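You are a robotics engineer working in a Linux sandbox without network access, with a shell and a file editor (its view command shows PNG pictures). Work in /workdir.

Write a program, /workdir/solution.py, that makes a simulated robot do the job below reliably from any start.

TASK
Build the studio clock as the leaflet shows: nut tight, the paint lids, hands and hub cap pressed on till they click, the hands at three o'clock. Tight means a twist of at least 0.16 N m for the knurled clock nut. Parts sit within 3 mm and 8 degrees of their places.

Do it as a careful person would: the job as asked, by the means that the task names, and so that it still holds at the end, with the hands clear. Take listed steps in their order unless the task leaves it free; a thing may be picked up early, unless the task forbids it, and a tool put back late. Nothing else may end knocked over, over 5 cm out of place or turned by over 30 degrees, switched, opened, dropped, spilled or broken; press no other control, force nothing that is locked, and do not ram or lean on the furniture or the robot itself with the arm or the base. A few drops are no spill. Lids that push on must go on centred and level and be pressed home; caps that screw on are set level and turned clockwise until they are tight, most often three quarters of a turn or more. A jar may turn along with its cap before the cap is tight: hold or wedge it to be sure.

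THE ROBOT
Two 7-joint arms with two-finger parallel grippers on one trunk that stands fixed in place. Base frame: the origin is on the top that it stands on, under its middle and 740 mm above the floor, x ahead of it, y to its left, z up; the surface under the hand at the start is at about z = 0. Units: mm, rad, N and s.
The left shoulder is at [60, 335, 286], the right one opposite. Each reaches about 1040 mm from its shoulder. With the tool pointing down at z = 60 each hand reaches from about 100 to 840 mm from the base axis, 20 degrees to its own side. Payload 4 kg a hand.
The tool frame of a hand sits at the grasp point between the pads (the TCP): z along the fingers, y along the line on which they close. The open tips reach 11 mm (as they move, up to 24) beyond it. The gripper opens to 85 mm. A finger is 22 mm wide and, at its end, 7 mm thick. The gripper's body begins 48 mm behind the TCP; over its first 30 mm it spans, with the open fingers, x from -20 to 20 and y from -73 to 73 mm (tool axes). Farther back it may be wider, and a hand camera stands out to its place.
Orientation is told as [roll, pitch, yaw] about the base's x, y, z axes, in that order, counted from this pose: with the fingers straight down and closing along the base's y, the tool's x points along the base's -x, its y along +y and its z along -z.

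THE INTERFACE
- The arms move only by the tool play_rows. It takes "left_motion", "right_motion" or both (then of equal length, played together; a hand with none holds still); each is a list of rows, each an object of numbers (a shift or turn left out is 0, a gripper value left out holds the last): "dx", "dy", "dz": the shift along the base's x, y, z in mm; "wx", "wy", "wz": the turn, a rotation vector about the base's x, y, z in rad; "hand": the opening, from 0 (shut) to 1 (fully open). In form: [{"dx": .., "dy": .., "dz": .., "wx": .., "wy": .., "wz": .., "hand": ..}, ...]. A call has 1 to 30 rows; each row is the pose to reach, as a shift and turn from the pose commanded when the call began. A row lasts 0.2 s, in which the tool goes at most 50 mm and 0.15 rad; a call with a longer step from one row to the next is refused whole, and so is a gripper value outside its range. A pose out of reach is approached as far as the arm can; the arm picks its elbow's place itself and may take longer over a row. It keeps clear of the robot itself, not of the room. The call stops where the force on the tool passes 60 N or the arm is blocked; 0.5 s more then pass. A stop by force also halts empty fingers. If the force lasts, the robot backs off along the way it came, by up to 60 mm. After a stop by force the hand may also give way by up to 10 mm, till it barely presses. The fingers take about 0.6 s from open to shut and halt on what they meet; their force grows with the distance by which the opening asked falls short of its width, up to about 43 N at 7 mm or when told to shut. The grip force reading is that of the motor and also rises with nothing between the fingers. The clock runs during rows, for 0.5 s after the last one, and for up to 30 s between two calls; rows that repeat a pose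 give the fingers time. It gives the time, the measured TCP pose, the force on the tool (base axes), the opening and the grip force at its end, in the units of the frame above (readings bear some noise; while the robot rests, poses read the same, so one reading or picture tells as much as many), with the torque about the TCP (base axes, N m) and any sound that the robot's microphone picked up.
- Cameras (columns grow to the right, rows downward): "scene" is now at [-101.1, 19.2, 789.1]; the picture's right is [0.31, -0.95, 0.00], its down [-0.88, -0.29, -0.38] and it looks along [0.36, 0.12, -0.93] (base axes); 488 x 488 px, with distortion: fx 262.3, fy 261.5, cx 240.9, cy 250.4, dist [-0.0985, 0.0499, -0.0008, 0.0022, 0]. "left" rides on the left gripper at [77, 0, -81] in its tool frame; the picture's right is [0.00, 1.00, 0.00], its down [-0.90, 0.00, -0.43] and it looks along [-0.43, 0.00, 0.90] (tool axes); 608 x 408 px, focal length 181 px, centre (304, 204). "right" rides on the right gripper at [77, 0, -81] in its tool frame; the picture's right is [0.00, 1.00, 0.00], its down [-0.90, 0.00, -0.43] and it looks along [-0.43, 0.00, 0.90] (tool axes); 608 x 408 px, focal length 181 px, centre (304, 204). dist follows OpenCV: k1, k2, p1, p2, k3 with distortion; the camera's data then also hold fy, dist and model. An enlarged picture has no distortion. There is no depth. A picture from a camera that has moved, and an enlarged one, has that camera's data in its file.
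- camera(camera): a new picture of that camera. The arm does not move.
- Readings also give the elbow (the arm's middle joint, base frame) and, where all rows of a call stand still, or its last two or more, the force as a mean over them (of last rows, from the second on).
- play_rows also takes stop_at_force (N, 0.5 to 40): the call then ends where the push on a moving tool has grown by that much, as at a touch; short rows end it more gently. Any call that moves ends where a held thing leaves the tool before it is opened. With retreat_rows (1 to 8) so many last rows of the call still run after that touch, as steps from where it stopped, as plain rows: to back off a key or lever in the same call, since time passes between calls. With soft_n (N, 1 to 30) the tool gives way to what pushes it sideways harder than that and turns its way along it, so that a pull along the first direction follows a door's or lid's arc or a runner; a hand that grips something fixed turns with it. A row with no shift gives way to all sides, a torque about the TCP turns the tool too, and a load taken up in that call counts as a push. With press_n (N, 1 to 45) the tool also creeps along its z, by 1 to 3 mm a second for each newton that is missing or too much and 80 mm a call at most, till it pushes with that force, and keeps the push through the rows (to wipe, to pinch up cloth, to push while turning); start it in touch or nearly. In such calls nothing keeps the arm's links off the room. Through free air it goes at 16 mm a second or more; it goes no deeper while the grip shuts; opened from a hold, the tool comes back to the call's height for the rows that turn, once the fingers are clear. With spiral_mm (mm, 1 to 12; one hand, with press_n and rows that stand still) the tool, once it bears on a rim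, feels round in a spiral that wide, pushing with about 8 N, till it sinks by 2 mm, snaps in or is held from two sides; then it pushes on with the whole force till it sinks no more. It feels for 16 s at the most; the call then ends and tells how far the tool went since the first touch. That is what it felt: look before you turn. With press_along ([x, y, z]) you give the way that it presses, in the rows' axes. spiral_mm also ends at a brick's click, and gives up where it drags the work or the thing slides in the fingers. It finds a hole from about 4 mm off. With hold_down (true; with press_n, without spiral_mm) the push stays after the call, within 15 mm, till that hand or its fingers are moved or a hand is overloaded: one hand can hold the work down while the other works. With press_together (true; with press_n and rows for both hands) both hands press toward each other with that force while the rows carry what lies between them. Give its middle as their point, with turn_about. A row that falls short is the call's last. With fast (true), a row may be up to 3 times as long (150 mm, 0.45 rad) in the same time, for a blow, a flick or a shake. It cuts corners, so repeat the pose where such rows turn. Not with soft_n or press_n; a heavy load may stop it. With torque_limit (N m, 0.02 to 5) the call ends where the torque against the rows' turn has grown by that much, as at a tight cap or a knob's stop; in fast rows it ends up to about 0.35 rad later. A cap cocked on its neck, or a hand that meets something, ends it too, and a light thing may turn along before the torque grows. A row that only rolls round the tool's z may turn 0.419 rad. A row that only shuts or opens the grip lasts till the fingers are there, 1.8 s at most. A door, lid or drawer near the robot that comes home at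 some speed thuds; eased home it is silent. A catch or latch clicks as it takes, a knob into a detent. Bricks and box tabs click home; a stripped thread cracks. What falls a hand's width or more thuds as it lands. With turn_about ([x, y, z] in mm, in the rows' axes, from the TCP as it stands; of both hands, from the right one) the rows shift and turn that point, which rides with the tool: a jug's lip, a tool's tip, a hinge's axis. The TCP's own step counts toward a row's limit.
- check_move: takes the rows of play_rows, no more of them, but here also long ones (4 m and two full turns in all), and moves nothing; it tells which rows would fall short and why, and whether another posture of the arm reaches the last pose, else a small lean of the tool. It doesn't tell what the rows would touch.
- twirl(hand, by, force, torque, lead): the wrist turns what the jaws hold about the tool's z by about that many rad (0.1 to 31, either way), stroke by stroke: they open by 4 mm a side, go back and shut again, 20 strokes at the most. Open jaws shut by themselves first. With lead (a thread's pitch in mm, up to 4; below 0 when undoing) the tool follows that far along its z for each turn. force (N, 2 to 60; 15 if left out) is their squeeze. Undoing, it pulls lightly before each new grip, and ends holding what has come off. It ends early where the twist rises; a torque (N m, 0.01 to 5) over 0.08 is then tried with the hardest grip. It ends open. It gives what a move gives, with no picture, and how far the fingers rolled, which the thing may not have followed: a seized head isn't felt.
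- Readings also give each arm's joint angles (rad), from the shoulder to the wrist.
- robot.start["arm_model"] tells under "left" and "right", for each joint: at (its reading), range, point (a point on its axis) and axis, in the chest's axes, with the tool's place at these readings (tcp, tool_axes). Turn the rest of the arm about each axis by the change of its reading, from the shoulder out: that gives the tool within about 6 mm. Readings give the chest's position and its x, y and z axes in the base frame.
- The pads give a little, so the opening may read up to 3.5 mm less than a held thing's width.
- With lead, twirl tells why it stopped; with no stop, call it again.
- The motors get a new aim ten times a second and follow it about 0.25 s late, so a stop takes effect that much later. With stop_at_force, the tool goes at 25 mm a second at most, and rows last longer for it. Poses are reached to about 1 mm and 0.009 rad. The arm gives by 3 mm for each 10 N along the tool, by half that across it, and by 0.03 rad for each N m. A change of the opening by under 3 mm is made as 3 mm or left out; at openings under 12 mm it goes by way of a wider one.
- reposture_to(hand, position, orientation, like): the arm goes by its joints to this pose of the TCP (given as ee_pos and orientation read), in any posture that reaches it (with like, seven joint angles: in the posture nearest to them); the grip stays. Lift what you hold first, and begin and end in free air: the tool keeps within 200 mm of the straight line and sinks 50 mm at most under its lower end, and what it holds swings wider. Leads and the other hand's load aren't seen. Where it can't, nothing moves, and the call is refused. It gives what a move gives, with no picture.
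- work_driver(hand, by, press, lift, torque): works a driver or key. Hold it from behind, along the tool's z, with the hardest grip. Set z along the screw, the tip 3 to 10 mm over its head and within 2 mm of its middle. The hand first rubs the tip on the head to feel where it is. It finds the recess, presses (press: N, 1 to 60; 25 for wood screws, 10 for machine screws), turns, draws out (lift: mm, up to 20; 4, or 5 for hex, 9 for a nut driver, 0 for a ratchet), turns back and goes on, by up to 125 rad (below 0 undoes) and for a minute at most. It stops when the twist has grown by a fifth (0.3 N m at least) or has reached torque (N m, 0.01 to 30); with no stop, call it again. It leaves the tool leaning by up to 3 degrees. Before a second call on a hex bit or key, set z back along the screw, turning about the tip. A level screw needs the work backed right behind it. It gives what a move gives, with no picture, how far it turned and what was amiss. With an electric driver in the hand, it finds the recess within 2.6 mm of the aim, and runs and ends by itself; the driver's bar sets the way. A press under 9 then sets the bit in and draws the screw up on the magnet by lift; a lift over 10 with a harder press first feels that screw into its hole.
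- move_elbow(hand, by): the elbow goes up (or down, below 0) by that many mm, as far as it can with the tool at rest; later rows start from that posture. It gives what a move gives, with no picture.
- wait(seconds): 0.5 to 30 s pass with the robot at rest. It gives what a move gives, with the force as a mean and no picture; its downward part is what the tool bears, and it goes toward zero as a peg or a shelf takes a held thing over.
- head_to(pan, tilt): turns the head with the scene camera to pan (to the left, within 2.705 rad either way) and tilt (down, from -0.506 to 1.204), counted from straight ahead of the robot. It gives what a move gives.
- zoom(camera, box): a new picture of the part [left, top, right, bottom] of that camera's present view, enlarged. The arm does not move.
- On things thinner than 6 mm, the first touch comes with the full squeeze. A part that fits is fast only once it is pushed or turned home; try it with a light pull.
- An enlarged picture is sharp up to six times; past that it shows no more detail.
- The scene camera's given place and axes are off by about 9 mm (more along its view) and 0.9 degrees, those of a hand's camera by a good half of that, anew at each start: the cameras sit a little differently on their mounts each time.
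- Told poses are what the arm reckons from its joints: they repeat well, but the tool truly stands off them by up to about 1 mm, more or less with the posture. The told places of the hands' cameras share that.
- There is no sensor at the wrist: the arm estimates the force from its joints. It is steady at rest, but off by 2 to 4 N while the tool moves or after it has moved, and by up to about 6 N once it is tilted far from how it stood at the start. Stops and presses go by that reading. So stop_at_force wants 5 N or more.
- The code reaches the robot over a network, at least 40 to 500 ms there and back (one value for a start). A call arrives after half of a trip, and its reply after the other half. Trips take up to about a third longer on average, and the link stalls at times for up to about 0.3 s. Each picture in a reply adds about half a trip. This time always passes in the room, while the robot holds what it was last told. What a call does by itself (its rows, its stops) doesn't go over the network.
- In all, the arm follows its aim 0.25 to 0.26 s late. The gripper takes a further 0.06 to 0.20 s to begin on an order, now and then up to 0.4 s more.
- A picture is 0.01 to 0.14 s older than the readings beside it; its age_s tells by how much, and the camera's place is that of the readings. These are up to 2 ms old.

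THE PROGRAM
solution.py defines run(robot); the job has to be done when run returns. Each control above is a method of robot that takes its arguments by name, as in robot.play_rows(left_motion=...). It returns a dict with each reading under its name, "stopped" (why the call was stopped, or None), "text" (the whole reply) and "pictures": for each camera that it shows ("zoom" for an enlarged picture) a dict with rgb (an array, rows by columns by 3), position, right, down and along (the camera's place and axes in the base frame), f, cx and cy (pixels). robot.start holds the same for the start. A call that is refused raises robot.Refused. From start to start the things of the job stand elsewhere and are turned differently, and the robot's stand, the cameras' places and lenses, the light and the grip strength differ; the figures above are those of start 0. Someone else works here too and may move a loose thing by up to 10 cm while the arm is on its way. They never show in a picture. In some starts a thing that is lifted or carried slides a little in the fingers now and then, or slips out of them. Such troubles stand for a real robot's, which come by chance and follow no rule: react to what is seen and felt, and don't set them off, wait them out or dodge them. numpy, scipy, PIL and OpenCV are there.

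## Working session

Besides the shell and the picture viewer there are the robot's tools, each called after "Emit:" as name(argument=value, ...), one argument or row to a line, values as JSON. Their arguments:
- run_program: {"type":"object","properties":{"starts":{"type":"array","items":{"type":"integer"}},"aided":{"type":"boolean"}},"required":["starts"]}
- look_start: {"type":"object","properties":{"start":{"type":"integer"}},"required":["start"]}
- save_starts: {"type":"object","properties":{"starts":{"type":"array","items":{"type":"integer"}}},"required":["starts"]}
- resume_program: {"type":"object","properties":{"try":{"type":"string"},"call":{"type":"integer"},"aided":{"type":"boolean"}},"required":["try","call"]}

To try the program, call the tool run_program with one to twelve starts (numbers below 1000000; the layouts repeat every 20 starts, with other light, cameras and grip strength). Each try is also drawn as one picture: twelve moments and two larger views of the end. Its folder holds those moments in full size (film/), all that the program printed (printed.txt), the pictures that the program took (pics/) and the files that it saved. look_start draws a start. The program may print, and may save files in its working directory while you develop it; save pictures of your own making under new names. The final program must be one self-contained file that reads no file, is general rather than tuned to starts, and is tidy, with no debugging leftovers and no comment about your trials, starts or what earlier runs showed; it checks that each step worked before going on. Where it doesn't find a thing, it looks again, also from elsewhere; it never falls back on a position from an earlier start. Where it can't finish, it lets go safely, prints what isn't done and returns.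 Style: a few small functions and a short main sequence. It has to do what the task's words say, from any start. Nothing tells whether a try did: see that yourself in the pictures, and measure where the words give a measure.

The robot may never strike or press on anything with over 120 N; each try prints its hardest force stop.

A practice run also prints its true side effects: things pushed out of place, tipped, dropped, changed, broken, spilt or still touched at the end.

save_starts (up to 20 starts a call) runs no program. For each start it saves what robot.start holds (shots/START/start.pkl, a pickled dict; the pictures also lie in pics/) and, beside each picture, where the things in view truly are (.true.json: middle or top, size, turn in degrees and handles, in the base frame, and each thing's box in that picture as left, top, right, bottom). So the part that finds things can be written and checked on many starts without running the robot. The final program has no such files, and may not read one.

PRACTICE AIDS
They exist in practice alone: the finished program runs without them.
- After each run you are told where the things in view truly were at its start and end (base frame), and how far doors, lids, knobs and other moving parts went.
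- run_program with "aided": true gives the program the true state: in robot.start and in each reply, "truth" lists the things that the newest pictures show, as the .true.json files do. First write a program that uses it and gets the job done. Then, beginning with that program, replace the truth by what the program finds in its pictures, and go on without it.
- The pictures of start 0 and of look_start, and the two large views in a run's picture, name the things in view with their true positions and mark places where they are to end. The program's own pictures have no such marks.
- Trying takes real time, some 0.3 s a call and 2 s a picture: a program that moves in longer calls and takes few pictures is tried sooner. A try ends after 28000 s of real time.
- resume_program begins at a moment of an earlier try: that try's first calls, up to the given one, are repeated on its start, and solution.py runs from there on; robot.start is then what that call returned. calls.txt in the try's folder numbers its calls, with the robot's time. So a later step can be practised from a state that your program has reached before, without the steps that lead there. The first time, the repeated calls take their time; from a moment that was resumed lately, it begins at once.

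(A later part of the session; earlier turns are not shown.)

```bash
cd /workdir && cat src/10_geometry.py src/15_parts.py src/17_colours.py src/18_kit.py
```

```text
"""Builds the studio clock. Units: mm, rad, N. Poses are 4 x 4 matrices in the base frame."""
import itertools
from contextlib import suppress
from dataclasses import dataclass, replace
from functools import cached_property

import cv2
import numpy as np
from scipy.ndimage import binary_opening, distance_transform_edt, map_coordinates
from scipy.optimize import least_squares
from scipy.spatial.transform import Rotation

PI = np.pi


class Trouble(Exception):
    """A step did not work."""


# ---------------------------------------------------------------- poses

def pose(x=0.0, y=0.0, z=0.0, yaw=0.0, pitch=0.0, roll=0.0):
    (a, b, c), (p, q, r) = np.cos([yaw, pitch, roll]).tolist(), np.sin([yaw, pitch, roll]).tolist()
    return np.array([[a * b, a * q * r - p * c, a * q * c + p * r, x],
                     [p * b, p * q * r + a * c, p * q * c - a * r, y],
                     [-q, b * r, b * c, z], [0, 0, 0, 1]], float)


def nudge(step):
    """The pose that a shift and a rotation vector make."""
    frame = pose(*step[:3])
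    frame[:3, :3] = Rotation.from_rotvec(step[3:6]).as_matrix()
    return frame


def shifted(frame, step, axes=np.eye(3)):
    """A pose after a shift and a turn about its own origin, both told in the given axes."""
    step = np.asarray(step, float)
    return pose(*frame[:3, 3]) @ nudge(np.r_[axes @ step[:3], axes @ step[3:6]]) @ pose(*-frame[:3, 3]) @ frame


def apply(frame, points):
    return np.asarray(points, float) @ frame[:3, :3].T + frame[:3, 3]


def xy(frame):
    return frame[:2, 3]


def heading(frame):
    return np.arctan2(frame[1, 0], frame[0, 0])


def lean(frame):
    return np.arccos(np.clip(frame[2, 2], -1, 1))


def wrap(angle):
    return (angle + PI) % (2 * PI) - PI


def length(vectors):
    return np.linalg.norm(vectors, axis=-1)


def direction(angle):
    return np.stack([np.cos(angle), np.sin(angle)], -1)


# ---------------------------------------------------------------- shapes

def circle(radius, z, centre=(0.0, 0.0), count=48):
    points = centre + radius * direction(np.arange(count) * 2 * PI / count)
    return np.c_[points, np.full(count, z)]


def turned(*profile):
    """A convex solid of revolution from (radius, z) pairs."""
    return np.vstack([circle(radius, z) for radius, z in profile])


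def box(xs, ys, zs):
    return np.array([(x, y, z) for x in xs for y in ys for z in zs], float)


def block(xs, ys, zs, chamfer):
    """A box with its edges taken off."""
    sides = np.array([xs, ys, zs], float)
    return np.vstack([box(*sides + np.outer(inset, (chamfer, -chamfer))) for inset in 1 - np.eye(3)])


def rod(z, *profile):
    """A convex round rod along x from (radius, x) pairs."""
    return turned(*profile)[:, [2, 0, 1]] + [0, 0, z]


class Shape:
    """What shows of a thing: convex solids (later ones in front), rims (with the sign of their step in
    brightness) and the two ends of bores that one sees through."""

    def __init__(self, solids=(), rims=(), bores=()):
        self.solids, self.rims, self.bores = list(solids), list(rims), list(bores)
        self.points = np.vstack(self.solids + [rim for rim, _ in self.rims])
        self.bulk = np.vstack([self.points, self.points * (1, 1, 0)])
        self.size = max(length(self.points[:, :2]))
        self.centre = np.array([0, 0, self.points[:, 2].max() / 2])

    def resting(self, frame, spot, ground):
        """The pose, turned as this one, in which the centre is above a spot and the lowest point on the ground."""
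        return pose(*spot - apply(frame, self.centre)[:2], ground - self.foot(frame)) @ frame

    def foot(self, frame):
        return apply(frame, self.bulk)[:, 2].min()


def clock_hand(hub, bore, reach):
    """A clock hand that points along x."""
    shank = rod(2.6, (2, -18.3), (2.6, -6), (2.8, reach - 9), (2, reach - 4.5), (0.2, reach))
    return Shape([shank, turned((hub, 0), (hub, 7.3), (hub - 0.5, 7.8))], [(circle(bore, 7.8), 0)])


def ring(outer, inner, height):
    return Shape([turned((outer, 0), (outer, height))], bores=[(circle(inner, 0), circle(inner, height))])


# The clock's frame: x toward three o'clock, y toward twelve, the origin under the shaft.
POCKET_SIDE = [(28.8, -28.8), (28.8, -13.05), (46.1, -13.05), (46.1, 13.05), (28.8, 13.05), (28.8, 28.8), (9.8, 28.8), (9.8, 40)]
POCKET = np.array([(x, y, 20) for x, y in POCKET_SIDE] + [(-x, y, 20) for x, y in POCKET_SIDE[::-1]])
PINS = [(36, 45), (-36, 45)]
WELLS = {hour: 80 * direction(PI / 2 - hour * PI / 6) for hour in range(1, 13)}
SHAFT = [turned((4.9, 16), (4.9, 37), (3.9, 39)), turned((3.0, 39), (3.0, 47), (2.4, 48)),
         turned((1.7, 48), (1.7, 60), (0.8, 62))]

BACK = Shape([turned((100, 0), (100, 20))], [(POCKET, 1)])
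SUNK_MOVEMENT = Shape(SHAFT, [(circle(3, 16, (0, 33.5)), -1)])
MOVEMENT = Shape([block((-8.6, 8.6), (27, 38.5), (0, 15.4), 0.5), block((-27.6, 27.6), (-27.6, 27.6), (0, 15.8), 1), *SHAFT],
                 SUNK_MOVEMENT.rims)
PALETTE = Shape(rims=[(circle(12.35, 8, well), 1) for well in WELLS.values()]
                + [(circle(3.1, 8, pin), 1) for pin in PINS] + [(circle(4.8, 8), 1)])
GASKET, WASHER = ring(12.6, 5.35, 2), ring(10.6, 5.35, 1.3)
SQUEEZED_GASKET = Shape([GASKET.solids[0] * (1.02, 0.89, 1)], bores=[[end * (1, 0.82, 1) for end in GASKET.bores[0]]])
NUT = Shape(rims=[(circle(10.2, 10), 0), (circle(5.2, 10), 1)])
LID = Shape([turned((9.1, 15), (9.1, 17.8), (1.5, 21.2)), turned((10.4, 0), (11.5, 1.2), (11.8, 6), (11.8, 15.8), (11, 17))],
            [(circle(10.35, 17), 0)])
HOUR_HAND, MINUTE_HAND = clock_hand(7.8, 3.2, 48), clock_hand(6.8, 1.95, 65)
CAP = Shape([turned((6.2, 0), (6.4, 8.9), (3.5, 11.5))])
# ---------------------------------------------------------------- colours

# As they show once a picture is balanced so that the table has its colour.
TABLE = (150, 175, 150)
COLOURS = [("table", TABLE), ("table", (95, 113, 96)), ("wood", (177, 142, 92)), ("wood", (140, 108, 70)),
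           ("slate", (93, 109, 113)), ("rubber", (168, 81, 64)), ("brass", (224, 187, 73)), ("brass", (150, 115, 35)),
           ("brass", (226, 215, 105)), ("brass", (226, 220, 145)),
           ("yellow", (234, 220, 62)), ("orange", (219, 138, 59)), ("red", (196, 62, 54)), ("pink", (232, 124, 161)),
           ("purple", (143, 85, 155)), ("blue", (60, 108, 175)), ("teal", (52, 159, 152)), ("green", (147, 200, 74)),
           ("brown", (113, 80, 58)), ("black", (55, 56, 54)), ("grey", (132, 138, 135)), ("white", (232, 239, 223))]
GROUND, UNSEEN = "table wood", len(COLOURS)


def among(colours):
    """For each of the known colours, whether it is one of these; a half for what is out of sight."""
    return np.array([name in colours.split() for name, _ in COLOURS] + [0.5])


def hue_and_tone(rgb):
    red, green, blue = np.moveaxis(np.log(np.asarray(rgb, np.float32) + 20), -1, 0)
    return np.stack([red - green, blue - green, 0.1 * (red + green + blue)], -1)


def colour_labels(rgb):
    """For each pixel, the number of the nearest of the known colours."""
    rgb = cv2.GaussianBlur(rgb, (0, 0), 0.8)
    red, blue, tone = np.moveaxis(hue_and_tone(rgb), -1, 0)
    greenish = (abs(red + blue + 0.26) < 0.13) & (abs(red - blue) < 0.22) & (tone > 1.35)
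    table = np.median(rgb[greenish], 0) if greenish.mean() > 0.02 else TABLE
    known = hue_and_tone([colour for _, colour in COLOURS])
    return np.argmax(hue_and_tone(rgb * np.divide(TABLE, table)) @ known.T - np.sum(known ** 2, 1) / 2, -1)


def dots(z, *spots):
    return np.array([(x, y, z) for x, y in spots], float)


def rings(z, *radii):
    return np.vstack([circle(radius, z, count=12) for radius in radii])


# Marks tell a thing by the colours at points of it; the first point is the one to search for.
def lid_marks(colour):
    return [(colour, rings(17, 0, 4, 7.5)), (GROUND, rings(8.5, 17, 19)), (GROUND, rings(8.5, 23, 27))]


def hand_marks(tip, reach):
    return [(tip, box((reach - 7, reach - 9, reach - 5), [0], [4])), ("black", box(range(-10, reach - 26, 4), [0], [5])),
            ("black grey", rings(7, 4.5)), (GROUND, box((-16, 15, 25, 35), (-7.5, 7.5), [2]))]


BACK_MARKS = [("slate", dots(20, (0, -70))), ("slate", rings(20, 70, 90)), (GROUND, rings(10, 120))]
MOVEMENT_MARKS = [("black", box((18, -18, -22, 22), (-20, -10, 10, 20), [16])), ("black grey slate", box((-6, 6), (30, 34), [15])),
                  (GROUND, dots(10, (-23, 37), (23, 37), (-18, 40), (18, 40))), (GROUND, rings(8, 50))]
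PALETTE_MARKS = [("wood", dots(8, (-52, 0))), ("wood", rings(8, 30, 100)), ("wood", box((-115, -165), (-15, 0, 15), [8])),
                 ("table", dots(8, (-140, 12), (-195, 0), (-140, 92), (-150, -85), (122, 0), (0, 125), (0, -125)))]
GASKET_MARKS = [("rubber red", rings(2, 8, 10.5)), ("wood brown black", rings(2, 1.5)), (GROUND + " brown", rings(0, 17))]
WASHER_MARKS = [("brass yellow", rings(1, 7.5, 8.5)), ("wood brown black", rings(1, 1.5)), (GROUND + " brown", rings(0, 15))]
NUT_MARKS = [("white grey", rings(10, 7.5, 8.5)), ("black brown slate wood", rings(10, 1.5)), (GROUND, rings(5, 19))]
CAP_MARKS = [("brass", dots(7, (0, 0))), ("brass yellow white", rings(7, 2, 4.5)), (GROUND, rings(5, 10.5, 12)), (GROUND, rings(5, 15, 18))]
# ---------------------------------------------------------------- the kit

def angles(count):
    return np.arange(count) * 2 * PI / count


@dataclass(eq=False)
class Part:
    name: str
    shape: Shape
    marks: list
    seat: np.ndarray            # its place in the clock's frame
    width: float = 0.0          # between the pads
    gape: float = 0.0           # the opening that lets it go
    tip: float = 0.0            # how high above its foot the finger tips end
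    squeeze: float = 0.0        # the opening asked while it is held
    middle: tuple = (0, 0, 5)   # the point between the pads, before the turn of the grip
    grips: tuple = tuple(angles(24))
    grounds: tuple = (0, 8)     # the heights at which it may lie, the likeliest first
    yaws: int = 1               # how many turns to try when looking for it
    keyed: bool = False         # whether its turn matters
    leans: tuple = ()           # the angles from upright at which it may also come to rest
    fuss: float = 5             # the cost of fitting it with the tool tilted


def lid(colour, hour):
    return Part(colour + " lid", LID, lid_marks(colour), pose(*WELLS[hour], 24.2), 23.3, 30, 9, middle=(0, 0, 13),
                leans=(0.35, PI / 2, 2.65))


back = Part("back", BACK, BACK_MARKS, pose(), grounds=(0,), keyed=True)
movement = Part("movement", MOVEMENT, MOVEMENT_MARKS, pose(z=4), 55, 64, grips=(PI / 2, -PI / 2), yaws=24, keyed=True,
                leans=(0.15,), fuss=30)
gasket = Part("gasket", GASKET, GASKET_MARKS, pose(z=20), 22.5, 36, -4.5, 22, (0, 0, 1), (0, PI), (16, 8, 0))
palette = Part("palette", PALETTE, PALETTE_MARKS, pose(z=21.5), 66, 73, -4.5, 0, (69.3, 0, 5), tuple(angles(12)[3:10]), (29.5, 0), 36, True)
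washer = Part("washer", WASHER, WASHER_MARKS, pose(z=29.7), 22.4, 32, -3.5, 18, (0, 0, 1), (0, PI), (16, 8, 0))
nut = Part("nut", NUT, NUT_MARKS, pose(z=30.7), 21.5, 29, 1.5, grounds=(8, 0), leans=(0.25, 0.55), fuss=40)
lids = [lid(colour, hour) for colour, hour in zip(
    "pink red orange yellow green teal blue purple white grey black brown".split(), (3, 2, 1, 12, 7, 6, 5, 4, 11, 10, 9, 8))]
hour_hand = Part("hour hand", HOUR_HAND, hand_marks("red rubber", 48), pose(z=43.7), 16.3, 24, 1.7,
                 grips=(0, PI), grounds=(8, 0), yaws=72, keyed=True)
minute_hand = Part("minute hand", MINUTE_HAND, hand_marks("blue", 65), pose(z=52.3, yaw=PI / 2), 14.3, 22, 1.7,
                   grips=(0, PI), grounds=(8, 0), yaws=72, keyed=True)
cap = Part("hub cap", CAP, CAP_MARKS, pose(z=60.5), 13.3, 21, 1.7, leans=(0.5, PI / 2, 2.5))
STEPS = [movement, gasket, palette, washer, nut, *lids, hour_hand, minute_hand, cap]


def face(built):
    """What shows of the clock once these parts are on it."""
    if palette not in built:
        return BACK
    top = 28.8 if nut in built else 29.6
    return Shape([apply(part.seat, turned((12.35, 4.6), (11.8, 15.3), (11.2, 16.5))) for part in lids if part in built],
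                 [(circle(12.35, top, xy(part.seat)), 1) for part in lids if part not in built]
                 + [(circle(3.1, top, pin), 1) for pin in PINS])
```

```bash
cd /workdir && cat src/20_vision.py src/25_finding.py
```

```text
# ---------------------------------------------------------------- pictures

class View:
    """A picture with its camera; mount is the camera's true pose relative to the told one."""

    def __init__(self, picture, mount=np.eye(4)):
        self.rgb = np.asarray(picture["rgb"], np.float32)
        self.focal, self.middle = picture["f"], np.array([picture["cx"], picture["cy"]])
        self.told = pose(*picture["position"])
        axes = np.array([picture["right"], picture["down"], picture["along"]]).T
        self.told[:3, :3] = Rotation.from_matrix(axes).as_matrix()
        self.camera = self.told @ mount
        self.blockers = []
        self.blurs = {}

    def project(self, points):
        local = (points - self.camera[:3, 3]) @ self.camera[:3, :3]
        return self.middle + self.focal * local[..., :2] / np.maximum(local[..., 2:], 1.0)

    def on_level(self, pixels, z):
        """Where the rays of these pixels meet a level plane."""
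        flat = (np.asarray(pixels, float) - self.middle) / self.focal
        rays = np.concatenate([flat, np.ones_like(flat[..., :1])], -1) @ self.camera[:3, :3].T
        return self.camera[:3, 3] + rays * (z - self.camera[2, 3]) / np.minimum(rays[..., 2:], -0.05)

    def scale(self, point):
        """Pixels for a millimetre at that point."""
        return self.focal / max((point - self.camera[:3, 3]) @ self.camera[:3, 2], 1.0)

    def shows(self, pixels, margin=3):
        return np.all((pixels > margin) & (pixels < np.array(self.rgb.shape[1::-1]) - 1 - margin), -1)

    def sample(self, pixels, blur=1.0):
        if blur not in self.blurs:
            self.blurs[blur] = cv2.GaussianBlur(self.rgb, (0, 0), blur)
        grid = np.clip(pixels, -9, 999).astype(np.float32)
        return cv2.remap(self.blurs[blur], grid, None, cv2.INTER_LINEAR, borderMode=cv2.BORDER_REPLICATE)

    @cached_property
    def labels(self):
        labels = colour_labels(self.rgb).astype(np.uint8)
        for solid in self.blockers:
            cv2.fillConvexPoly(labels, self.contour(solid).astype(np.int32), UNSEEN)
        return labels

    def has(self, colours, points):
        """Which points have one of these colours; a half where they are out of sight."""
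        pixels = self.project(points)
        columns, rows = np.moveaxis(np.clip(pixels + 0.5, 0, np.array(self.labels.shape[::-1]) - 1).astype(int), -1, 0)
        return among(colours)[np.where(self.shows(pixels, 0), self.labels[rows, columns], UNSEEN)]

    def hull(self, points):
        return cv2.convexHull(self.project(points).astype(np.float32), returnPoints=False)[:, 0]

    def contour(self, points):
        return cv2.convexHull(self.project(points).astype(np.float32))[:, 0]


def spread(view, frame, loop, spacing):
    """Points spaced evenly along a closed line in the picture, with its outward normals there."""
    loop = np.vstack([loop, loop[:1]])
    pixels = view.project(apply(frame, loop))
    steps = np.diff(pixels, axis=0)
    run = np.r_[0, np.cumsum(length(steps))]
    at = np.linspace(0, run[-1], int(np.clip(run[-1] / spacing, 10, 90)), endpoint=False) + 1e-3
    points = np.stack([np.interp(at, run, column) for column in loop.T], 1)
    along = steps[np.clip(np.searchsorted(run, at) - 1, 0, len(steps) - 1)]
    sense = np.sign(np.sum(pixels[:-1, 0] * pixels[1:, 1] - pixels[1:, 0] * pixels[:-1, 1]))
    return points, sense * along[:, ::-1] * [1, -1] / np.maximum(length(along)[:, None], 1e-9)


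def inside(pixels, hull, margin):
    """Which pixels lie within a hull that is widened by the margin."""
    result = np.all((pixels > hull.min(0) - margin) & (pixels < hull.max(0) + margin), 1)
    result[result] = [cv2.pointPolygonTest(hull, tuple(pixel), True) > -margin for pixel in pixels[result]]
    return result


def outline(view, shape, frame):
    """The edges of a shape that should be in sight: own points, normals in the picture, signs of the step."""
    solids = [apply(frame, solid) for solid in shape.solids]
    hulls = [view.contour(solid) for solid in solids]
    lines = [(solid[view.hull(solids[i])], 0, hulls[i + 1:], None) for i, solid in enumerate(shape.solids)]
    elevation = (view.camera[:3, 3] - frame[:3, 3]) @ frame[:3, 2]
    lines += [(rim, sign, [], None) for rim, sign in shape.rims if elevation > rim[0, 2] + 25]
    lines += [(ends[i], 0, [], view.contour(apply(frame, ends[1 - i]))) for ends in shape.bores for i in (0, 1)]
    blockers = [view.contour(solid) for solid in view.blockers]
    found = []
    for loop, sign, covers, window in lines:
        points, normals = spread(view, frame, loop, 6.0)
        pixels = view.project(apply(frame, points))
        seen = view.shows(pixels, 6) & (window is None or inside(pixels, window, 0.3))
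        for hull in covers + blockers:
            seen &= ~inside(pixels, hull, 3)
        found.append((points[seen], normals[seen], np.full(seen.sum(), sign)))
    return [np.concatenate(column) for column in zip(*found)]


def contrast(inner, outer, signs):
    """Strength of a colour step, relative to the brightness; none where its sign is wrong."""
    step = outer - inner
    strength = length(step) / (length(outer + inner) / 2 + 90)
    return np.where(signs * step.sum(-1) < 0, 0.0, strength)


def search(view, shape, frame, reach, turn=0.0, plane=np.eye(3)):
    """The shift and turn in a plane, within reach, that lays the outline best on the picture's edges."""
    scale = view.scale(frame[:3, 3])
    size = shape.size
    step = max(reach / 8, 1.5 / scale)
    while True:
        blur = round(max(1.0, 0.6 * step * scale), 1)
        ticks = np.arange(-np.ceil(reach / step), np.ceil(reach / step) + 1) * step
        shifts = box(ticks, ticks, [0]) @ plane.T
        turns = np.ceil(turn * size / step / 1.5)
        best = (-1.0, frame)
        for angle in np.linspace(-turn, turn, 2 * int(turns) + 1):
            trial = shifted(frame, np.r_[0, 0, 0, 0, 0, angle], plane)
            points, normals, signs = outline(view, shape, trial)
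            if len(points) < 8:
                continue
            pixels = view.project(apply(trial, points) + shifts[:, None])
            steps = contrast(view.sample(pixels - blur * normals, blur), view.sample(pixels + blur * normals, blur), signs)
            scores = np.mean(steps / (steps + 0.08), 1)
            if scores.max() > best[0]:
                best = (scores.max(), pose(*shifts[scores.argmax()]) @ trial)
        frame = best[1]
        if step * scale < 2.5:
            return frame
        reach, turn, step = 1.5 * step, min(turn, 2 * step / size), step / 2.5


def edges(view, shape, frame, reach):
    """For each point of the outline, the strongest edge within reach (pixels) along its normal."""
    points, normals, signs = outline(view, shape, frame)
    if len(points) < 8:
        return points, normals, normals, np.zeros(len(points), bool)
    pixels = view.project(apply(frame, points))
    offsets = np.arange(-reach - 1.5, reach + 1.6, 0.5)
    colours = view.sample(pixels[:, None] + normals[:, None] * offsets[:, None])
    steps = length(colours[:, 4:] - colours[:, :-4]) * (contrast(colours[:, :-4], colours[:, 4:], signs[:, None]) > 0)
    rows, peak = np.arange(len(points)), np.clip(steps.argmax(1), 1, steps.shape[1] - 2)
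    before, top, after = (steps[rows, peak + k] for k in (-1, 0, 1))
    fine = offsets[peak + 2] + 0.25 * (before - after) / np.minimum(before - 2 * top + after, -1e-6)
    return points, normals, pixels + normals * fine[:, None], (top >= np.maximum(before, after)) & (top > 7)


def adjust(views, shape, place, slack, reaches=(5, 3, 2.5)):
    """Fits numbers, each known to within its slack, to the edges; place turns them into the shape's pose.

    Gives the numbers and the share of the outline that lies on edges."""
    def misses(numbers):
        frame = place(numbers * slack)
        return np.concatenate([np.sum((view.project(apply(frame, points[found])) - pixels[found]) * normals[found], 1)
                               for view, (points, normals, pixels, found) in zip(views, matches)])

    def costs(numbers):
        miss = misses(numbers)
        return np.r_[np.sign(miss) * np.sqrt(np.log1p((3 * miss / reach) ** 2)) / 2, numbers]

    numbers = np.zeros(len(slack))
    for reach in reaches:
        frame = place(numbers * slack)
        matches = [edges(view, shape, frame, reach) for view in views]
        numbers = least_squares(costs, numbers, x_scale="jac", max_nfev=15).x
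    return numbers * slack, np.sum(np.abs(misses(numbers)) < 1.3) / max(sum(len(m[0]) for m in matches), 25)


def locate(view, shape, guess, reach, turn=0.0, rise=0.0, tip=0.0):
    """The pose of a shape near a guess, and the share of its outline that the picture confirms."""
    frame = search(view, shape, guess, reach, turn)
    slack = np.array([3, 3, rise, tip, tip, min(turn, 0.1)])
    numbers, share = adjust([view], shape, lambda numbers: shifted(frame, numbers), slack)
    return shifted(frame, numbers), share


def locate_held(view, shape, guess, hand, turn):
    """The pose of a shape that may have slid along the pads and turned on them, and the share that is confirmed."""
    pads = hand[:3, [2, 0, 1]]
    frame = search(view, shape, pose(*3 * pads[:, 0]) @ guess, 7, turn, pads[:, [0, 2, 2]] * (1, 0.2, 1))
    slack = np.array([3, 0.1, 0.5, 0.01, 0.01, 0.005 + turn / 8])
    numbers, share = adjust([view], shape, lambda numbers: shifted(frame, numbers, pads), slack)
    return shifted(frame, numbers, pads), share


def calibrate(views, shape, frames):
    """The camera's mount with which all views show the shape in one place, that place, and the share confirmed."""
    def place(numbers):
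        for view in views:
            view.camera = view.told @ mount @ nudge(numbers[:6])
        return middle @ pose(numbers[6], numbers[7], 0, numbers[8])

    def costs(numbers):
        points = apply(place(numbers * slack), shape.points)
        return np.concatenate([(view.project(points) - pixels).ravel() / 10 for view, pixels in zip(views, seen)] + [numbers])

    seen = [view.project(apply(frame, shape.points)) for view, frame in zip(views, frames)]
    mount, middle = np.linalg.inv(views[0].told) @ views[0].camera, pose(*xy(frames[0]), 0, heading(frames[0]))
    slack = np.array([6, 6, 6, 0.012, 0.012, 0.012, 20, 20, 0.1])
    numbers = least_squares(costs, np.zeros(9)).x * slack
    mount, middle = mount @ nudge(numbers[:6]), place(numbers)
    numbers, share = adjust(views, shape, place, slack / 2)
    return mount @ nudge(numbers[:6]), place(numbers), share


def spot(view, marks, ground, yaws):
    """Level poses at which a thing's marks fit the picture, each with its score, the best first."""
    colours, points = marks[0]
    size = max(length(points[:, :2]).max() for _, points in marks)
    stride = int(np.clip(size * view.focal / view.camera[2, 3] / 16, 1, 12))
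    pixels = np.argwhere(among(colours)[view.labels[::stride, ::stride]] == 1)[:, ::-1] * stride
    anchors = view.on_level(pixels, ground + points[0, 2])
    anchors = anchors[length(anchors - view.camera[:3, 3]) < 1400]
    trials = []
    for yaw in yaws:
        turn = pose(yaw=yaw)
        places = anchors - apply(turn, points[0])
        scores = np.ones(len(places))
        for names, marked in marks:
            scores = scores * view.has(names, places[:, None] + apply(turn, marked)).mean(1)
            places, scores = places[scores > 0.15], scores[scores > 0.15]
        trials.append(np.c_[places, np.full(len(places), yaw), scores])
    trials, found = np.vstack(trials), []
    while len(trials) and len(found) < 3:
        best = trials[trials[:, 4].argmax()]
        near = length(trials[:, :2] - best[:2]) < size
        alike = trials[near & (trials[:, 4] > 0.9 * best[4]) & (trials[:, 3] == best[3])]
        found.append((best[4], pose(*alike.mean(0)[:4])))
        trials = trials[~near]
    return found


# ---------------------------------------------------------------- finding things

@dataclass
class Sighting:
    score: float
    frame: np.ndarray
    view: View


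def fit(view, marks, frame):
    return np.prod([view.has(colours, apply(frame, points)).mean() for colours, points in marks])


def pin_holes(view, frame):
    """How much darker a palette in this pose is where its pin holes should be."""
    tones = [view.sample(view.project(apply(frame, [circle(radius, 8, pin, 12) for pin in PINS]))).mean() for radius in (2.4, 7)]
    return 1 - tones[0] / tones[1]


def right_way_round(view, frame, before=None):
    """The palette's wells look the same at every hour; its outline tells the turn, with its pin holes or its turn before."""
    def score(trial):
        hint = pin_holes(view, trial) if before is None else 0.15 * (abs(wrap(heading(trial) - before)) < PI / 12)
        return fit(view, palette.marks, trial) + hint

    return max((frame @ pose(yaw=yaw) for yaw in angles(12)), key=score)


def sightings(view, part, ground):
    """Where a picture may show the part, judged by its colours and its outline."""
    found = []
    for score, frame in spot(view, part.marks, ground, angles(part.yaws)):
        turn = PI if part in (back, movement) else 0.2 * part.keyed
        frame, share = locate(view, part.shape, frame, 3 + part.shape.size / 8, turn, rise=4)
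        if part is palette:
            frame = right_way_round(view, frame)
        found.append(Sighting(score * (1 + share) / 2, frame, view))
    return found


def likeliest(found, near):
    """The best of some sightings; those near the given pose count for more."""
    return max(found, key=lambda seen: seen.score - length(xy(seen.frame) - xy(near)) / 3000, default=None)


def at_level(view, frame, z):
    """The level pose at this height that looks the same from the camera."""
    return pose(*view.on_level(view.project(frame[:3, 3]), z), heading(frame))


def crossing(views, points):
    """The point nearest to the lines of sight to these points."""
    rays = [point - view.camera[:3, 3] for view, point in zip(views, points)]
    across = [np.eye(3) - np.outer(ray, ray) / (ray @ ray) for ray in rays]
    return np.linalg.solve(sum(across), sum(matrix @ point for matrix, point in zip(across, points)))


def stray(z, grounds):
    """How unlikely it is that a thing's lowest point is at this height."""
    return 0.06 * max(min(abs(z + 0.7 - ground) for ground in grounds) - 1.5, 0)


def tumbled(views, part, upright, grounds):
    """The upright, leaning or lying pose that best fits a picture from above and a close one, and its score."""
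    shape, found = Shape(part.shape.solids) if part.shape.solids else part.shape, []
    ground = min(grounds, key=lambda ground: abs(ground - upright[2, 3]))
    for angle, toward in [(0, 0), *itertools.product(part.leans, angles(8))]:
        guess = shape.resting(shifted(upright, [0, 0, 0, *angle * direction(toward), 0]), xy(upright), ground)
        above, share_above = locate(views[0], shape, guess, 6, 0.1 if part.keyed else 0.4, tip=0.05)
        close, share = locate(views[1], shape, above, 7, 0.1, rise=4, tip=0.15)
        centres = [apply(frame, shape.centre) for frame in (above, close)]
        frame = pose(*crossing(views, centres) - centres[1]) @ close
        found.append((frame, np.sqrt(share_above * share) - stray(shape.foot(frame), grounds) - 0.05 * (angle > 0)))
    return max(found, key=lambda pair: pair[1])


class Table:
    """Where the top was seen to be bare, and where the leaflets and the wall stand."""
    CELL = 8.0
    GRID = np.stack(np.meshgrid(np.arange(-160, 960, CELL), np.arange(-1200, 1600, CELL), [0.0], indexing="ij"), -1)[:, :, 0]

    def __init__(self, views, low):
        seen = np.any([view.has("table", self.GRID) == 1 for view in views], 0)
        self.bare = cv2.medianBlur(seen.astype(np.uint8), 3) > 0
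        self.wall = np.percentile(self.GRID[self.bare][:, 0], 99.5)
        tall = ~self.bare & (self.GRID[..., 0] > LANE + 70)
        for frame in low:
            tall &= length(self.GRID[..., :2] - xy(frame)) > 125
        self.from_tall = distance_transform_edt(~binary_opening(tall, np.ones((7, 18)))) * self.CELL

    def read(self, chart, points):
        cells = (points[..., :2] - self.GRID[0, 0, :2]) / self.CELL
        return map_coordinates(chart, np.moveaxis(cells, -1, 0), order=1, mode="nearest")

    def room(self, points, taken, spared):
        """How far the points are from all that lies on the top; taken and spared are (spot, radius) pairs."""
        bare = self.bare.copy()
        for discs, value in ((spared, True), (taken, False)):
            for middle, radius in discs:
                bare[length(self.GRID[..., :2] - middle) < radius] = value
        return self.read(distance_transform_edt(bare) * self.CELL, points)

    def clearance(self, points):
        """How far points in the air are from the wall and from the leaflets, which lean back."""
        return np.minimum(self.read(self.from_tall, points - 0.55 * points[:, 2:] * [1, 0, 0]), self.wall - points[:, 0])
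```

```bash
cd /workdir && cat src/30_arm.py src/40_bench.py
```

```text
# ---------------------------------------------------------------- arms

DOWN = np.diag([-1.0, 1.0, -1.0, 1.0])
LENS = np.array([77.0, 0.0, -81.0])
LENS_AXES = np.array([[0, 1, 0], [-0.903, 0, -0.43], [-0.43, 0, 0.903]])
ROW_KEYS = ("dx", "dy", "dz", "wx", "wy", "wz")
CARRY = 90.0    # height of the finger tips on the way
LANE = 330.0    # long ways keep this near to the robot, off the leaflet
BODY = np.vstack([box((-20, 20), (-73, 0, 73), [-48]), box((-45, 60, 100), (-30, 30), (-70, -110)), box([0], (-50, 50), [-300])])
PALM = box((-20, 20), (-45, 45), (-32, -72))
POSTS = [(np.array(middle, float), radius) for middle, radius in (((0, 0), 48), ((-70, 0), 45), ((60, 335), 55), ((60, -335), 55))]


def stance_at(spot, z, yaw, tilt=0.0):
    """A stance: where the shut finger tips end, a yaw that counts whole turns, and a tilt about the closing line."""
    return np.array([spot[0], spot[1], z, yaw, tilt], float)


def tool(stance):
    """The tool's pose in a stance."""
    x, y, z, yaw, tilt = stance
    return pose(x, y, z + 11 * abs(np.sin(tilt)), yaw, tilt) @ DOWN @ pose(z=-24)


def stance_of(frame, yaw_near):
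    """The stance for a pose of the tool."""
    yaw = np.arctan2(-frame[0, 1], frame[1, 1])
    tilt = np.arctan2(frame[2, 0], -frame[2, 2])
    end = apply(frame, (0, 0, 24))
    return stance_at(end, end[2] - 11 * abs(np.sin(tilt)), yaw_near + wrap(yaw - yaw_near), tilt)


def raised(stance, by):
    return stance + np.array([0, 0, by, 0, 0])


def at_height(stance, z):
    return raised(stance, z - stance[2])


def finger(opening, side):
    """One finger's hull in the tool frame."""
    end, pad = np.interp(opening, [0, 25, 35, 56, 73, 85], [24, 23.7, 22.8, 19.7, 15.5, 11]), opening / 2
    section = [(11, 0, end), (11, 7.5, end), (13, 14, end - 8), (18, 36, end - 62), (11, 0, end - 38)]
    return np.array([(sign * x, side * (pad + y), z) for x, y, z in section for sign in (1, -1)])


def outside(value, low, high):
    return np.maximum(0, np.maximum(low - value, value - high))


class Arm:
    def __init__(self, robot, side):
        self.robot, self.side = robot, side
        self.sign = 1 if side == "left" else -1
        self.shoulder = np.array([60.0, 335.0 * self.sign])
        self.mount, self.calibrated, self.parked = np.eye(4), False, False
        self.clicked = False
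        self.load = None    # the pose of a held part in the tool's frame
        self.source = None  # the stance in which it was taken
        self.read(robot.start)
        self.rejoin(2 * PI * self.sign * (self.joints[6] < 0))

    def read(self, reply):
        def value(name):
            return np.array(reply[f"{self.side}_{name}"])
        self.now = pose(*value("ee_pos"), *value("orientation")[::-1]) @ DOWN
        self.opening, self.joints, self.twist = float(value("opening")), value("joint angles"), value("torque")[2]
        self.reply = reply
        self.clicked |= "snap" in reply.get("text", "").partition("heard")[2][:80]
        return reply

    def rejoin(self, yaw_near):
        """Takes the measured pose for the commanded one."""
        self.stance, self.aim = stance_of(self.now, yaw_near), self.now.copy()

    def height(self):
        return stance_of(self.now, 0.0)[2]

    def bearing(self, spot):
        return np.arctan2(*(spot[:2] - self.shoulder)[::-1])

    def within(self, spot, near, far):
        """The nearest spot whose distance from the shoulder lies between near and far."""
        return self.shoulder + np.clip(length(spot[:2] - self.shoulder), near, far) * direction(self.bearing(spot))

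    def yaw(self, spot, roll):
        """The yaw at which the wrist is rolled this far from its stop; it is at ease from 0.4 to 5.2."""
        return self.bearing(spot) + self.sign * roll

    def stance_for(self, frame):
        return stance_of(frame, self.yaw(frame[:3, 3], 2.8))

    def strain(self, stance):
        """How awkward a stance is: near 0 at ease, over 5 out of reach or in touch with the robot's own posts."""
        frame = tool(stance)
        wrist, body = apply(frame, (0, 0, -307)), apply(frame, BODY)
        roll = self.sign * (stance[3] - self.bearing(wrist))
        gap = min(length(body[:, :2] - middle).min() - radius for middle, radius in POSTS)
        return (outside(length(wrist[:2] - self.shoulder), 243, 700) / 4 + 5 * outside(roll, 0.4, 5.2) + 0.05 * abs(roll - 2.8)
                + 5 * outside(stance[4] * np.cos(roll), -0.6, 0.6) + max(0, 25 - gap) / 8 + max(0, 30 - body[:, 2].min()) / 5)

    # Moving

    def play(self, rows, **options):
        return self.read(self.robot.play_rows(**{self.side + "_motion": rows}, **options))

    def row(self, stance):
        goal = tool(stance)
        turn = Rotation.from_matrix(goal[:3, :3] @ self.aim[:3, :3].T).as_rotvec()
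        return dict(zip(ROW_KEYS, map(float, np.r_[goal[:3, 3] - self.aim[:3, 3], turn])))

    def line(self, stances, step, angle):
        """Stances at most a step and an angle apart that lead through the given ones."""
        way, last = [], self.stance
        for goal in stances:
            change = goal - last
            count = int(np.ceil(max(length(change[:3]) / step, length(change[3:]) / angle, 1e-9)))
            way += [last + change * k / count for k in range(1, count + 1)]
            last = goal
        return way

    def reaches(self, *stances):
        rows = [self.row(stance) for stance in self.line(stances, 400, 1.2)]
        return "every row is in reach" in self.robot.check_move(**{self.side + "_motion": rows[:30]})["text"]

    def move(self, *stances, opening=None, step=40.0, angle=0.125, dwell=0, **options):
        """Goes through the stances in straight lines; tells why it did not arrive, if it didn't."""
        way = self.line(stances, step, angle)
        way += way[-1:] * dwell
        for first in range(0, len(way), 22):
            leg = way[first:first + 22]
            rows = [self.row(stance) for stance in leg]
            if opening is not None:
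                rows[0]["hand"] = opening / 85
            stopped = self.play(rows, **options)["stopped"]
            miss = self.now[:3, 3] - tool(leg[-1])[:3, 3]
            slew = abs(wrap(stance_of(self.now, 0.0)[3] - leg[-1][3]))
            if stopped or length(miss) > (2 if first + 22 >= len(way) else 8) or slew > 0.05:
                self.rejoin(min(leg, key=lambda stance: np.abs((tool(stance) - self.now) * [99, 99, 99, 1]).sum())[3])
                return stopped or "fell short"
            self.stance, self.aim = leg[-1], pose(*miss / 4) @ tool(leg[-1])
        return None

    def go(self, *stances, **options):
        """Moves through free air."""
        why = self.move(*stances, **options)
        if why == "fell short" and length(self.stance[:3] - stances[-1][:3]) < 25:
            why = self.move(stances[-1], **options)
        if why:
            raise Trouble(f"the {self.side} arm was stopped: {why}")

    def route(self, start, goal):
        """A way through the air that keeps off the leaflet and leads round the robot's own posts."""
        start, goal = (at_height(stance, max(stance[2], CARRY)) for stance in (start, goal))
        if length(goal[:2] - start[:2]) < 130 and abs(goal[3] - start[3]) < 0.4:
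            return [start, goal]
        way = np.linspace(start, goal, 7)
        way[:, 0], way[:, 4] = np.minimum(way[:, 0], LANE), np.clip(way[:, 4], -0.45, 0.45)
        wrists = 331 * np.sin(way[:, 4:]) * direction(way[:, 3])
        discs = [(np.tile(middle, (len(way), 1)), radius + 140) for middle, radius in POSTS] + [(self.shoulder - wrists, 255)]
        for middles, radius in discs:
            depth = np.sqrt(np.maximum(radius ** 2 - (way[:, 1] - middles[:, 1]) ** 2, 0))
            way[:, 0] = np.where(depth > 0, np.maximum(way[:, 0], middles[:, 0] + depth), way[:, 0])
        return [start, *way, goal]

    def travel(self, goal, **options):
        self.go(*self.route(self.stance, goal), goal, dwell=2, **options)

    def swing(self, spot, z, yaw):
        """Goes by the joints, high up, into the natural posture."""
        if self.stance[2] < 140:
            front = self.shoulder + (320, 0)
            self.travel(stance_at(front, 150, np.clip(self.stance[3], *sorted(self.yaw(front, roll) for roll in (1, 4.6)))))
        bearing = self.bearing(spot)
        like = [-self.sign * bearing, 0.3, 0.0, 1.6, 0.0, 1.3, PI - self.sign * (yaw - bearing)]
        self.read(self.robot.reposture_to(hand=self.side, position=tool(stance_at(spot, z, yaw))[:3, 3].tolist(),
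                                          orientation=[0.0, 0.0, float(wrap(yaw))], like=[*map(float, like)]))
        self.rejoin(yaw)
        self.parked = False

    def park(self):
        if not self.parked:
            self.swing(self.shoulder + 420 * direction(1.2 * self.sign), 200, 2.7 * self.sign)
            self.parked = True

    def limber(self):
        """Comes down to the work, with the elbow up."""
        if self.stance[2] > 140 or self.joints[1] < 0.15 or abs(self.joints[2]) > 1.4:
            self.swing(self.shoulder + (320, 0), 150, 2.7 * self.sign)
            self.go(at_height(self.stance, CARRY + 20))

    def roll_to(self, yaw, **options):
        """Turns the upright tool about its own axis."""
        return self.move(stance_at(self.stance, self.stance[2], yaw), **{"angle": 0.39, **options})

    def lower(self, stance, force=9):
        """Lowers the tool until it is there or bears on something; gives the height that is left."""
        for _ in range(4):
            before = self.height()
            if not self.move(stance, step=4, dwell=2, stop_at_force=force) or self.height() > before - 1:
                break
        return self.height() - stance[2]

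    def press(self, force, rows=8):
        """Pushes straight down, giving way to the sides."""
        self.play([{}] * rows, press_n=force, press_along=[0, 0, -1], soft_n=2)
        self.rejoin(self.stance[3])

    def ease(self):
        """Takes the strain of a push out of the arm."""
        self.press(1.5, rows=10)

    def grip(self, opening):
        for _ in range(3):
            if not self.play([{"hand": opening / 85}])["stopped"]:
                return
            self.rejoin(self.stance[3])

    def look(self, point=None, radius=None):
        """A picture of the hand's camera, enlarged to a ball about a point."""
        zoom = 1.0
        if point is not None:
            ray = apply(np.linalg.inv(self.mount), LENS_AXES @ (apply(np.linalg.inv(self.now), point) - LENS))
            zoom = np.clip(204 * ray[2] / (180.6 * radius), 1, 6)
        if zoom < 1.1:
            picture = self.robot.camera(camera=self.side)["pictures"][self.side]
        else:
            whole = np.array([304.0, 204.0])
            middle = np.clip(whole + 180.6 * ray[:2] / ray[2], whole / zoom, 2 * whole - whole / zoom)
            corners = np.r_[middle - whole / zoom, middle + whole / zoom]
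            picture = self.robot.zoom(camera=self.side, box=corners.tolist())["pictures"]["zoom"]
        view = View(picture, self.mount)
        view.blockers = [apply(self.now, solid) for solid in (PALM, finger(self.opening, 1), finger(self.opening, -1))]
        return view


# ---------------------------------------------------------------- what the robot knows of the bench

class Bench:
    def __init__(self, robot):
        self.robot = robot
        self.arms = [Arm(robot, "left"), Arm(robot, "right")]
        self.arm = self.arms[0]     # the arm at work
        self.clock = None           # the clock's frame
        self.shaft = np.zeros(2)    # the shaft's place in that frame
        self.built = []             # the parts that are on the clock
        self.placed = None          # the part that was last let go at its seat
        self.wound = 0.0            # how far the nut has been turned down
        self.seen = {}              # the newest sighting of each loose part
        self.doubts = []            # (part, spot) pairs at which taking the part has failed
        self.misses = []            # stances in which a grip has failed
        self.rail = None            # the heading of the rail that the gasket and the washer lie on
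        self.table = None

    def use(self, arm):
        """Clears the way for one arm."""
        for other in self.arms:
            if other is not arm:
                other.park()
        self.arm = arm
        return arm

    def overlook(self, y):
        """Holds a hand's camera high above the table at this y."""
        arm = self.use(self.arms[0 if y > 100 else 1])
        arm.swing(arm.within(np.array([LANE, y]), 390, 620), 300, arm.sign * PI / 2)
        return arm

    def wide_views(self):
        yield from map(View, self.robot.start["pictures"].values())
        for y in (250, 650, -150):
            yield self.overlook(y).look()

    def find_back(self):
        for view in self.wide_views():
            for score, frame in spot(view, back.marks, 0, [0]):
                if score > 0.75:
                    self.clock = frame
                    return
        raise Trouble("the clock's back is nowhere to be seen")

    def calibrate(self, arm, part):
        """Finds how the hand's camera sits, from views of one thing with the wrist rolled in steps."""
        guess = self.clock if part is back else self.seen[part].frame
        self.use(arm).limber()
        for _ in range(4):
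            middle, views, frames = arm.within(xy(guess), 250, 690), [], []
            for roll in np.linspace(0.6, 5.0, 5):
                stance = stance_at(middle, 75, arm.yaw(middle, roll))
                arm.go(stance, angle=0.39, dwell=2) if views else arm.travel(stance, opening=85)
                views.append(arm.look(guess[:3, 3], part.shape.size / 2 + 45))
                frame = self.glimpse(views[-1], part, guess, [frame[2, 3] for frame in frames[-1:]] or (0, -9, 9, -18, 18))
                if frame is None:
                    break
                frames.append(frame)
            else:
                mount, guess, share = calibrate(views, part.shape, frames)
                if share > 0.55:
                    arm.mount, arm.calibrated = mount, True
                    self.clock = guess if part is back else self.clock
                    return
            found = [Sighting(score, frame, None) for score, frame in spot(arm.look(), part.marks, 0, [0])]
            guess = likeliest(found, guess).frame if found else guess
        raise Trouble(f"the {arm.side} camera could not be calibrated")

    @staticmethod
    def glimpse(view, part, guess, heights):
        """The pose of a thing near a guess, by a camera that is not yet calibrated."""
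        for height in heights:
            found = likeliest(sightings(view, part, height), guess)
            if found and found.score > 0.4 and length(xy(found.frame) - xy(guess)) < 45:
                frame, share = locate(view, part.shape, found.frame, 2, 0.02 * part.keyed, rise=6, tip=0.01)
                if share > 0.55:
                    return frame
        return None

    def survey(self):
        """Looks over the table from above and notes where each loose part lies."""
        loose = [part for part in STEPS if part not in self.built]
        views, found = [], []
        for y in xy(self.clock)[1] + np.array([260, -100, -460]):
            arm = self.overlook(y)
            wide = arm.look()
            tiles = [arm.look(np.array([x, y + side, 0]), 170) for x in (160, 470) for side in (-110, 110)]
            views += [wide, *tiles]
            for part in loose:
                for view in [wide] if part is palette else tiles:
                    found += [(part, seen) for seen in sightings(view, part, part.grounds[0])]
        self.seen = {}
        for part, seen in sorted(found, key=lambda pair: -self.belief(*pair)):
            free = all(length(xy(seen.frame) - xy(other.frame)) > 14 for other in self.seen.values())
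            if part not in self.seen and seen.score > 0.2 and free:
                self.seen[part] = seen
        self.align_rings()
        self.table = Table(views, [self.clock] + [self.seen[part].frame for part in [palette] if part in self.seen])

    def belief(self, part, seen):
        doubts = sum(what is part and length(xy(seen.frame) - spot) < 14 for what, spot in self.doubts)
        return seen.score - length(xy(seen.frame) - xy(self.clock)) / 3000 - 0.1 * doubts

    def align_rings(self):
        """Gives the gasket and the washer the heading of the rail that they lie on."""
        if gasket in self.seen and washer in self.seen:
            self.rail = np.arctan2(*(xy(self.seen[washer].frame) - xy(self.seen[gasket].frame))[::-1])
        for part in (gasket, washer):
            if part in self.seen and self.rail is not None:
                self.seen[part].frame = pose(*self.seen[part].frame[:3, 3], self.rail)

    def covered(self):
        """Discs, as (spot, radius) pairs, that the clock takes up."""
        discs = ((0, 112), (-105, 85)) if palette in self.built else ((0, 104),)
        return [(xy(self.clock @ pose(x)), radius) for x, radius in discs]

    def grounds(self, part, frame):
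        """The heights at which a part may lie there."""
        if part is not palette and any(length(xy(frame) - spot) < radius - 16 for spot, radius in self.covered()):
            return (29 if palette in self.built else 20,)
        return part.grounds

    def room(self, points, spared=None):
        """How far these points are from all that lies on the table, or from all but what is spared."""
        taken = [(xy(seen.frame), min(part.shape.size, 40)) for part, seen in self.seen.items()]
        return self.table.room(points, taken if spared else taken + self.covered(), spared or [])

    def sight_clock(self, arm, hiding=(), turn=0.06):
        """Measures the clock's pose, and follows it if it was moved."""
        for _ in range(2):
            view = arm.look(self.clock[:3, 3] + (0, 0, 25), 85)
            view.blockers += hiding
            frame, share = locate(view, face([*self.built, self.placed]), self.clock, 5, turn, rise=1.5, tip=0.005)
            if share > 0.45:
                self.clock = pose(*frame[:3, 3], heading(frame))
                return
            self.seek_clock(arm.look())
        raise Trouble("the clock is not where it was")

    def seek_clock(self, view):
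        """Looks for the clock anywhere in a wide picture; tells whether it was found."""
        for whole in [back] * (palette not in self.built) + [palette] * (gasket in self.built):
            shape, unseat = face([*self.built, whole]), np.linalg.inv(whole.seat)
            guesses = [frame @ unseat for _, frame in spot(view, whole.marks, whole.seat[2, 3], angles(whole.yaws))]
            fits = [locate(view, shape, guess, 16, PI if whole is back else 0.27, rise=1.5)
                    for guess in [self.clock, *guesses] if length(xy(guess) - xy(self.clock)) < 150]
            frame, share = max(fits, key=lambda fit: fit[1])
            if share > 0.55:
                if whole is palette:
                    frame = right_way_round(view, frame @ whole.seat, heading(self.clock)) @ unseat
                    self.placed = self.placed if palette in self.built else palette
                self.clock = frame
                return True
        return False

    def find_clock(self):
        """Looks for the clock from high above."""
        if not any(self.seek_clock(self.overlook(xy(self.clock)[1] + side).look()) for side in (0, 200, -200)):
            raise Trouble("the clock is nowhere to be seen")

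    def sight_shaft(self, arm):
        """Measures where the shaft stands, for the movement has play in its pocket."""
        middle = xy(self.clock)
        self.use(arm).limber()
        yaw = np.clip(arm.stance[3], *sorted(arm.yaw(middle, roll) for roll in (0.6, 5)))
        arm.travel(stance_at(arm.within(middle, 240, 705), 80, yaw), opening=45)
        self.sight_clock(arm)
        guess = self.clock @ pose(*self.shaft, 4)
        frame, share = locate(arm.look(guess[:3, 3] + (0, 0, 50), 15), Shape(SHAFT[1:]), guess, 2.5)
        if share > 0.4:
            self.shaft = xy(np.linalg.inv(self.clock) @ frame)

    def seat(self, part):
        """Where a part belongs."""
        on_shaft = part is not movement and part not in lids
        return self.clock @ pose(*self.shaft * on_shaft * (0.5 if part is palette else 1)) @ part.seat
```

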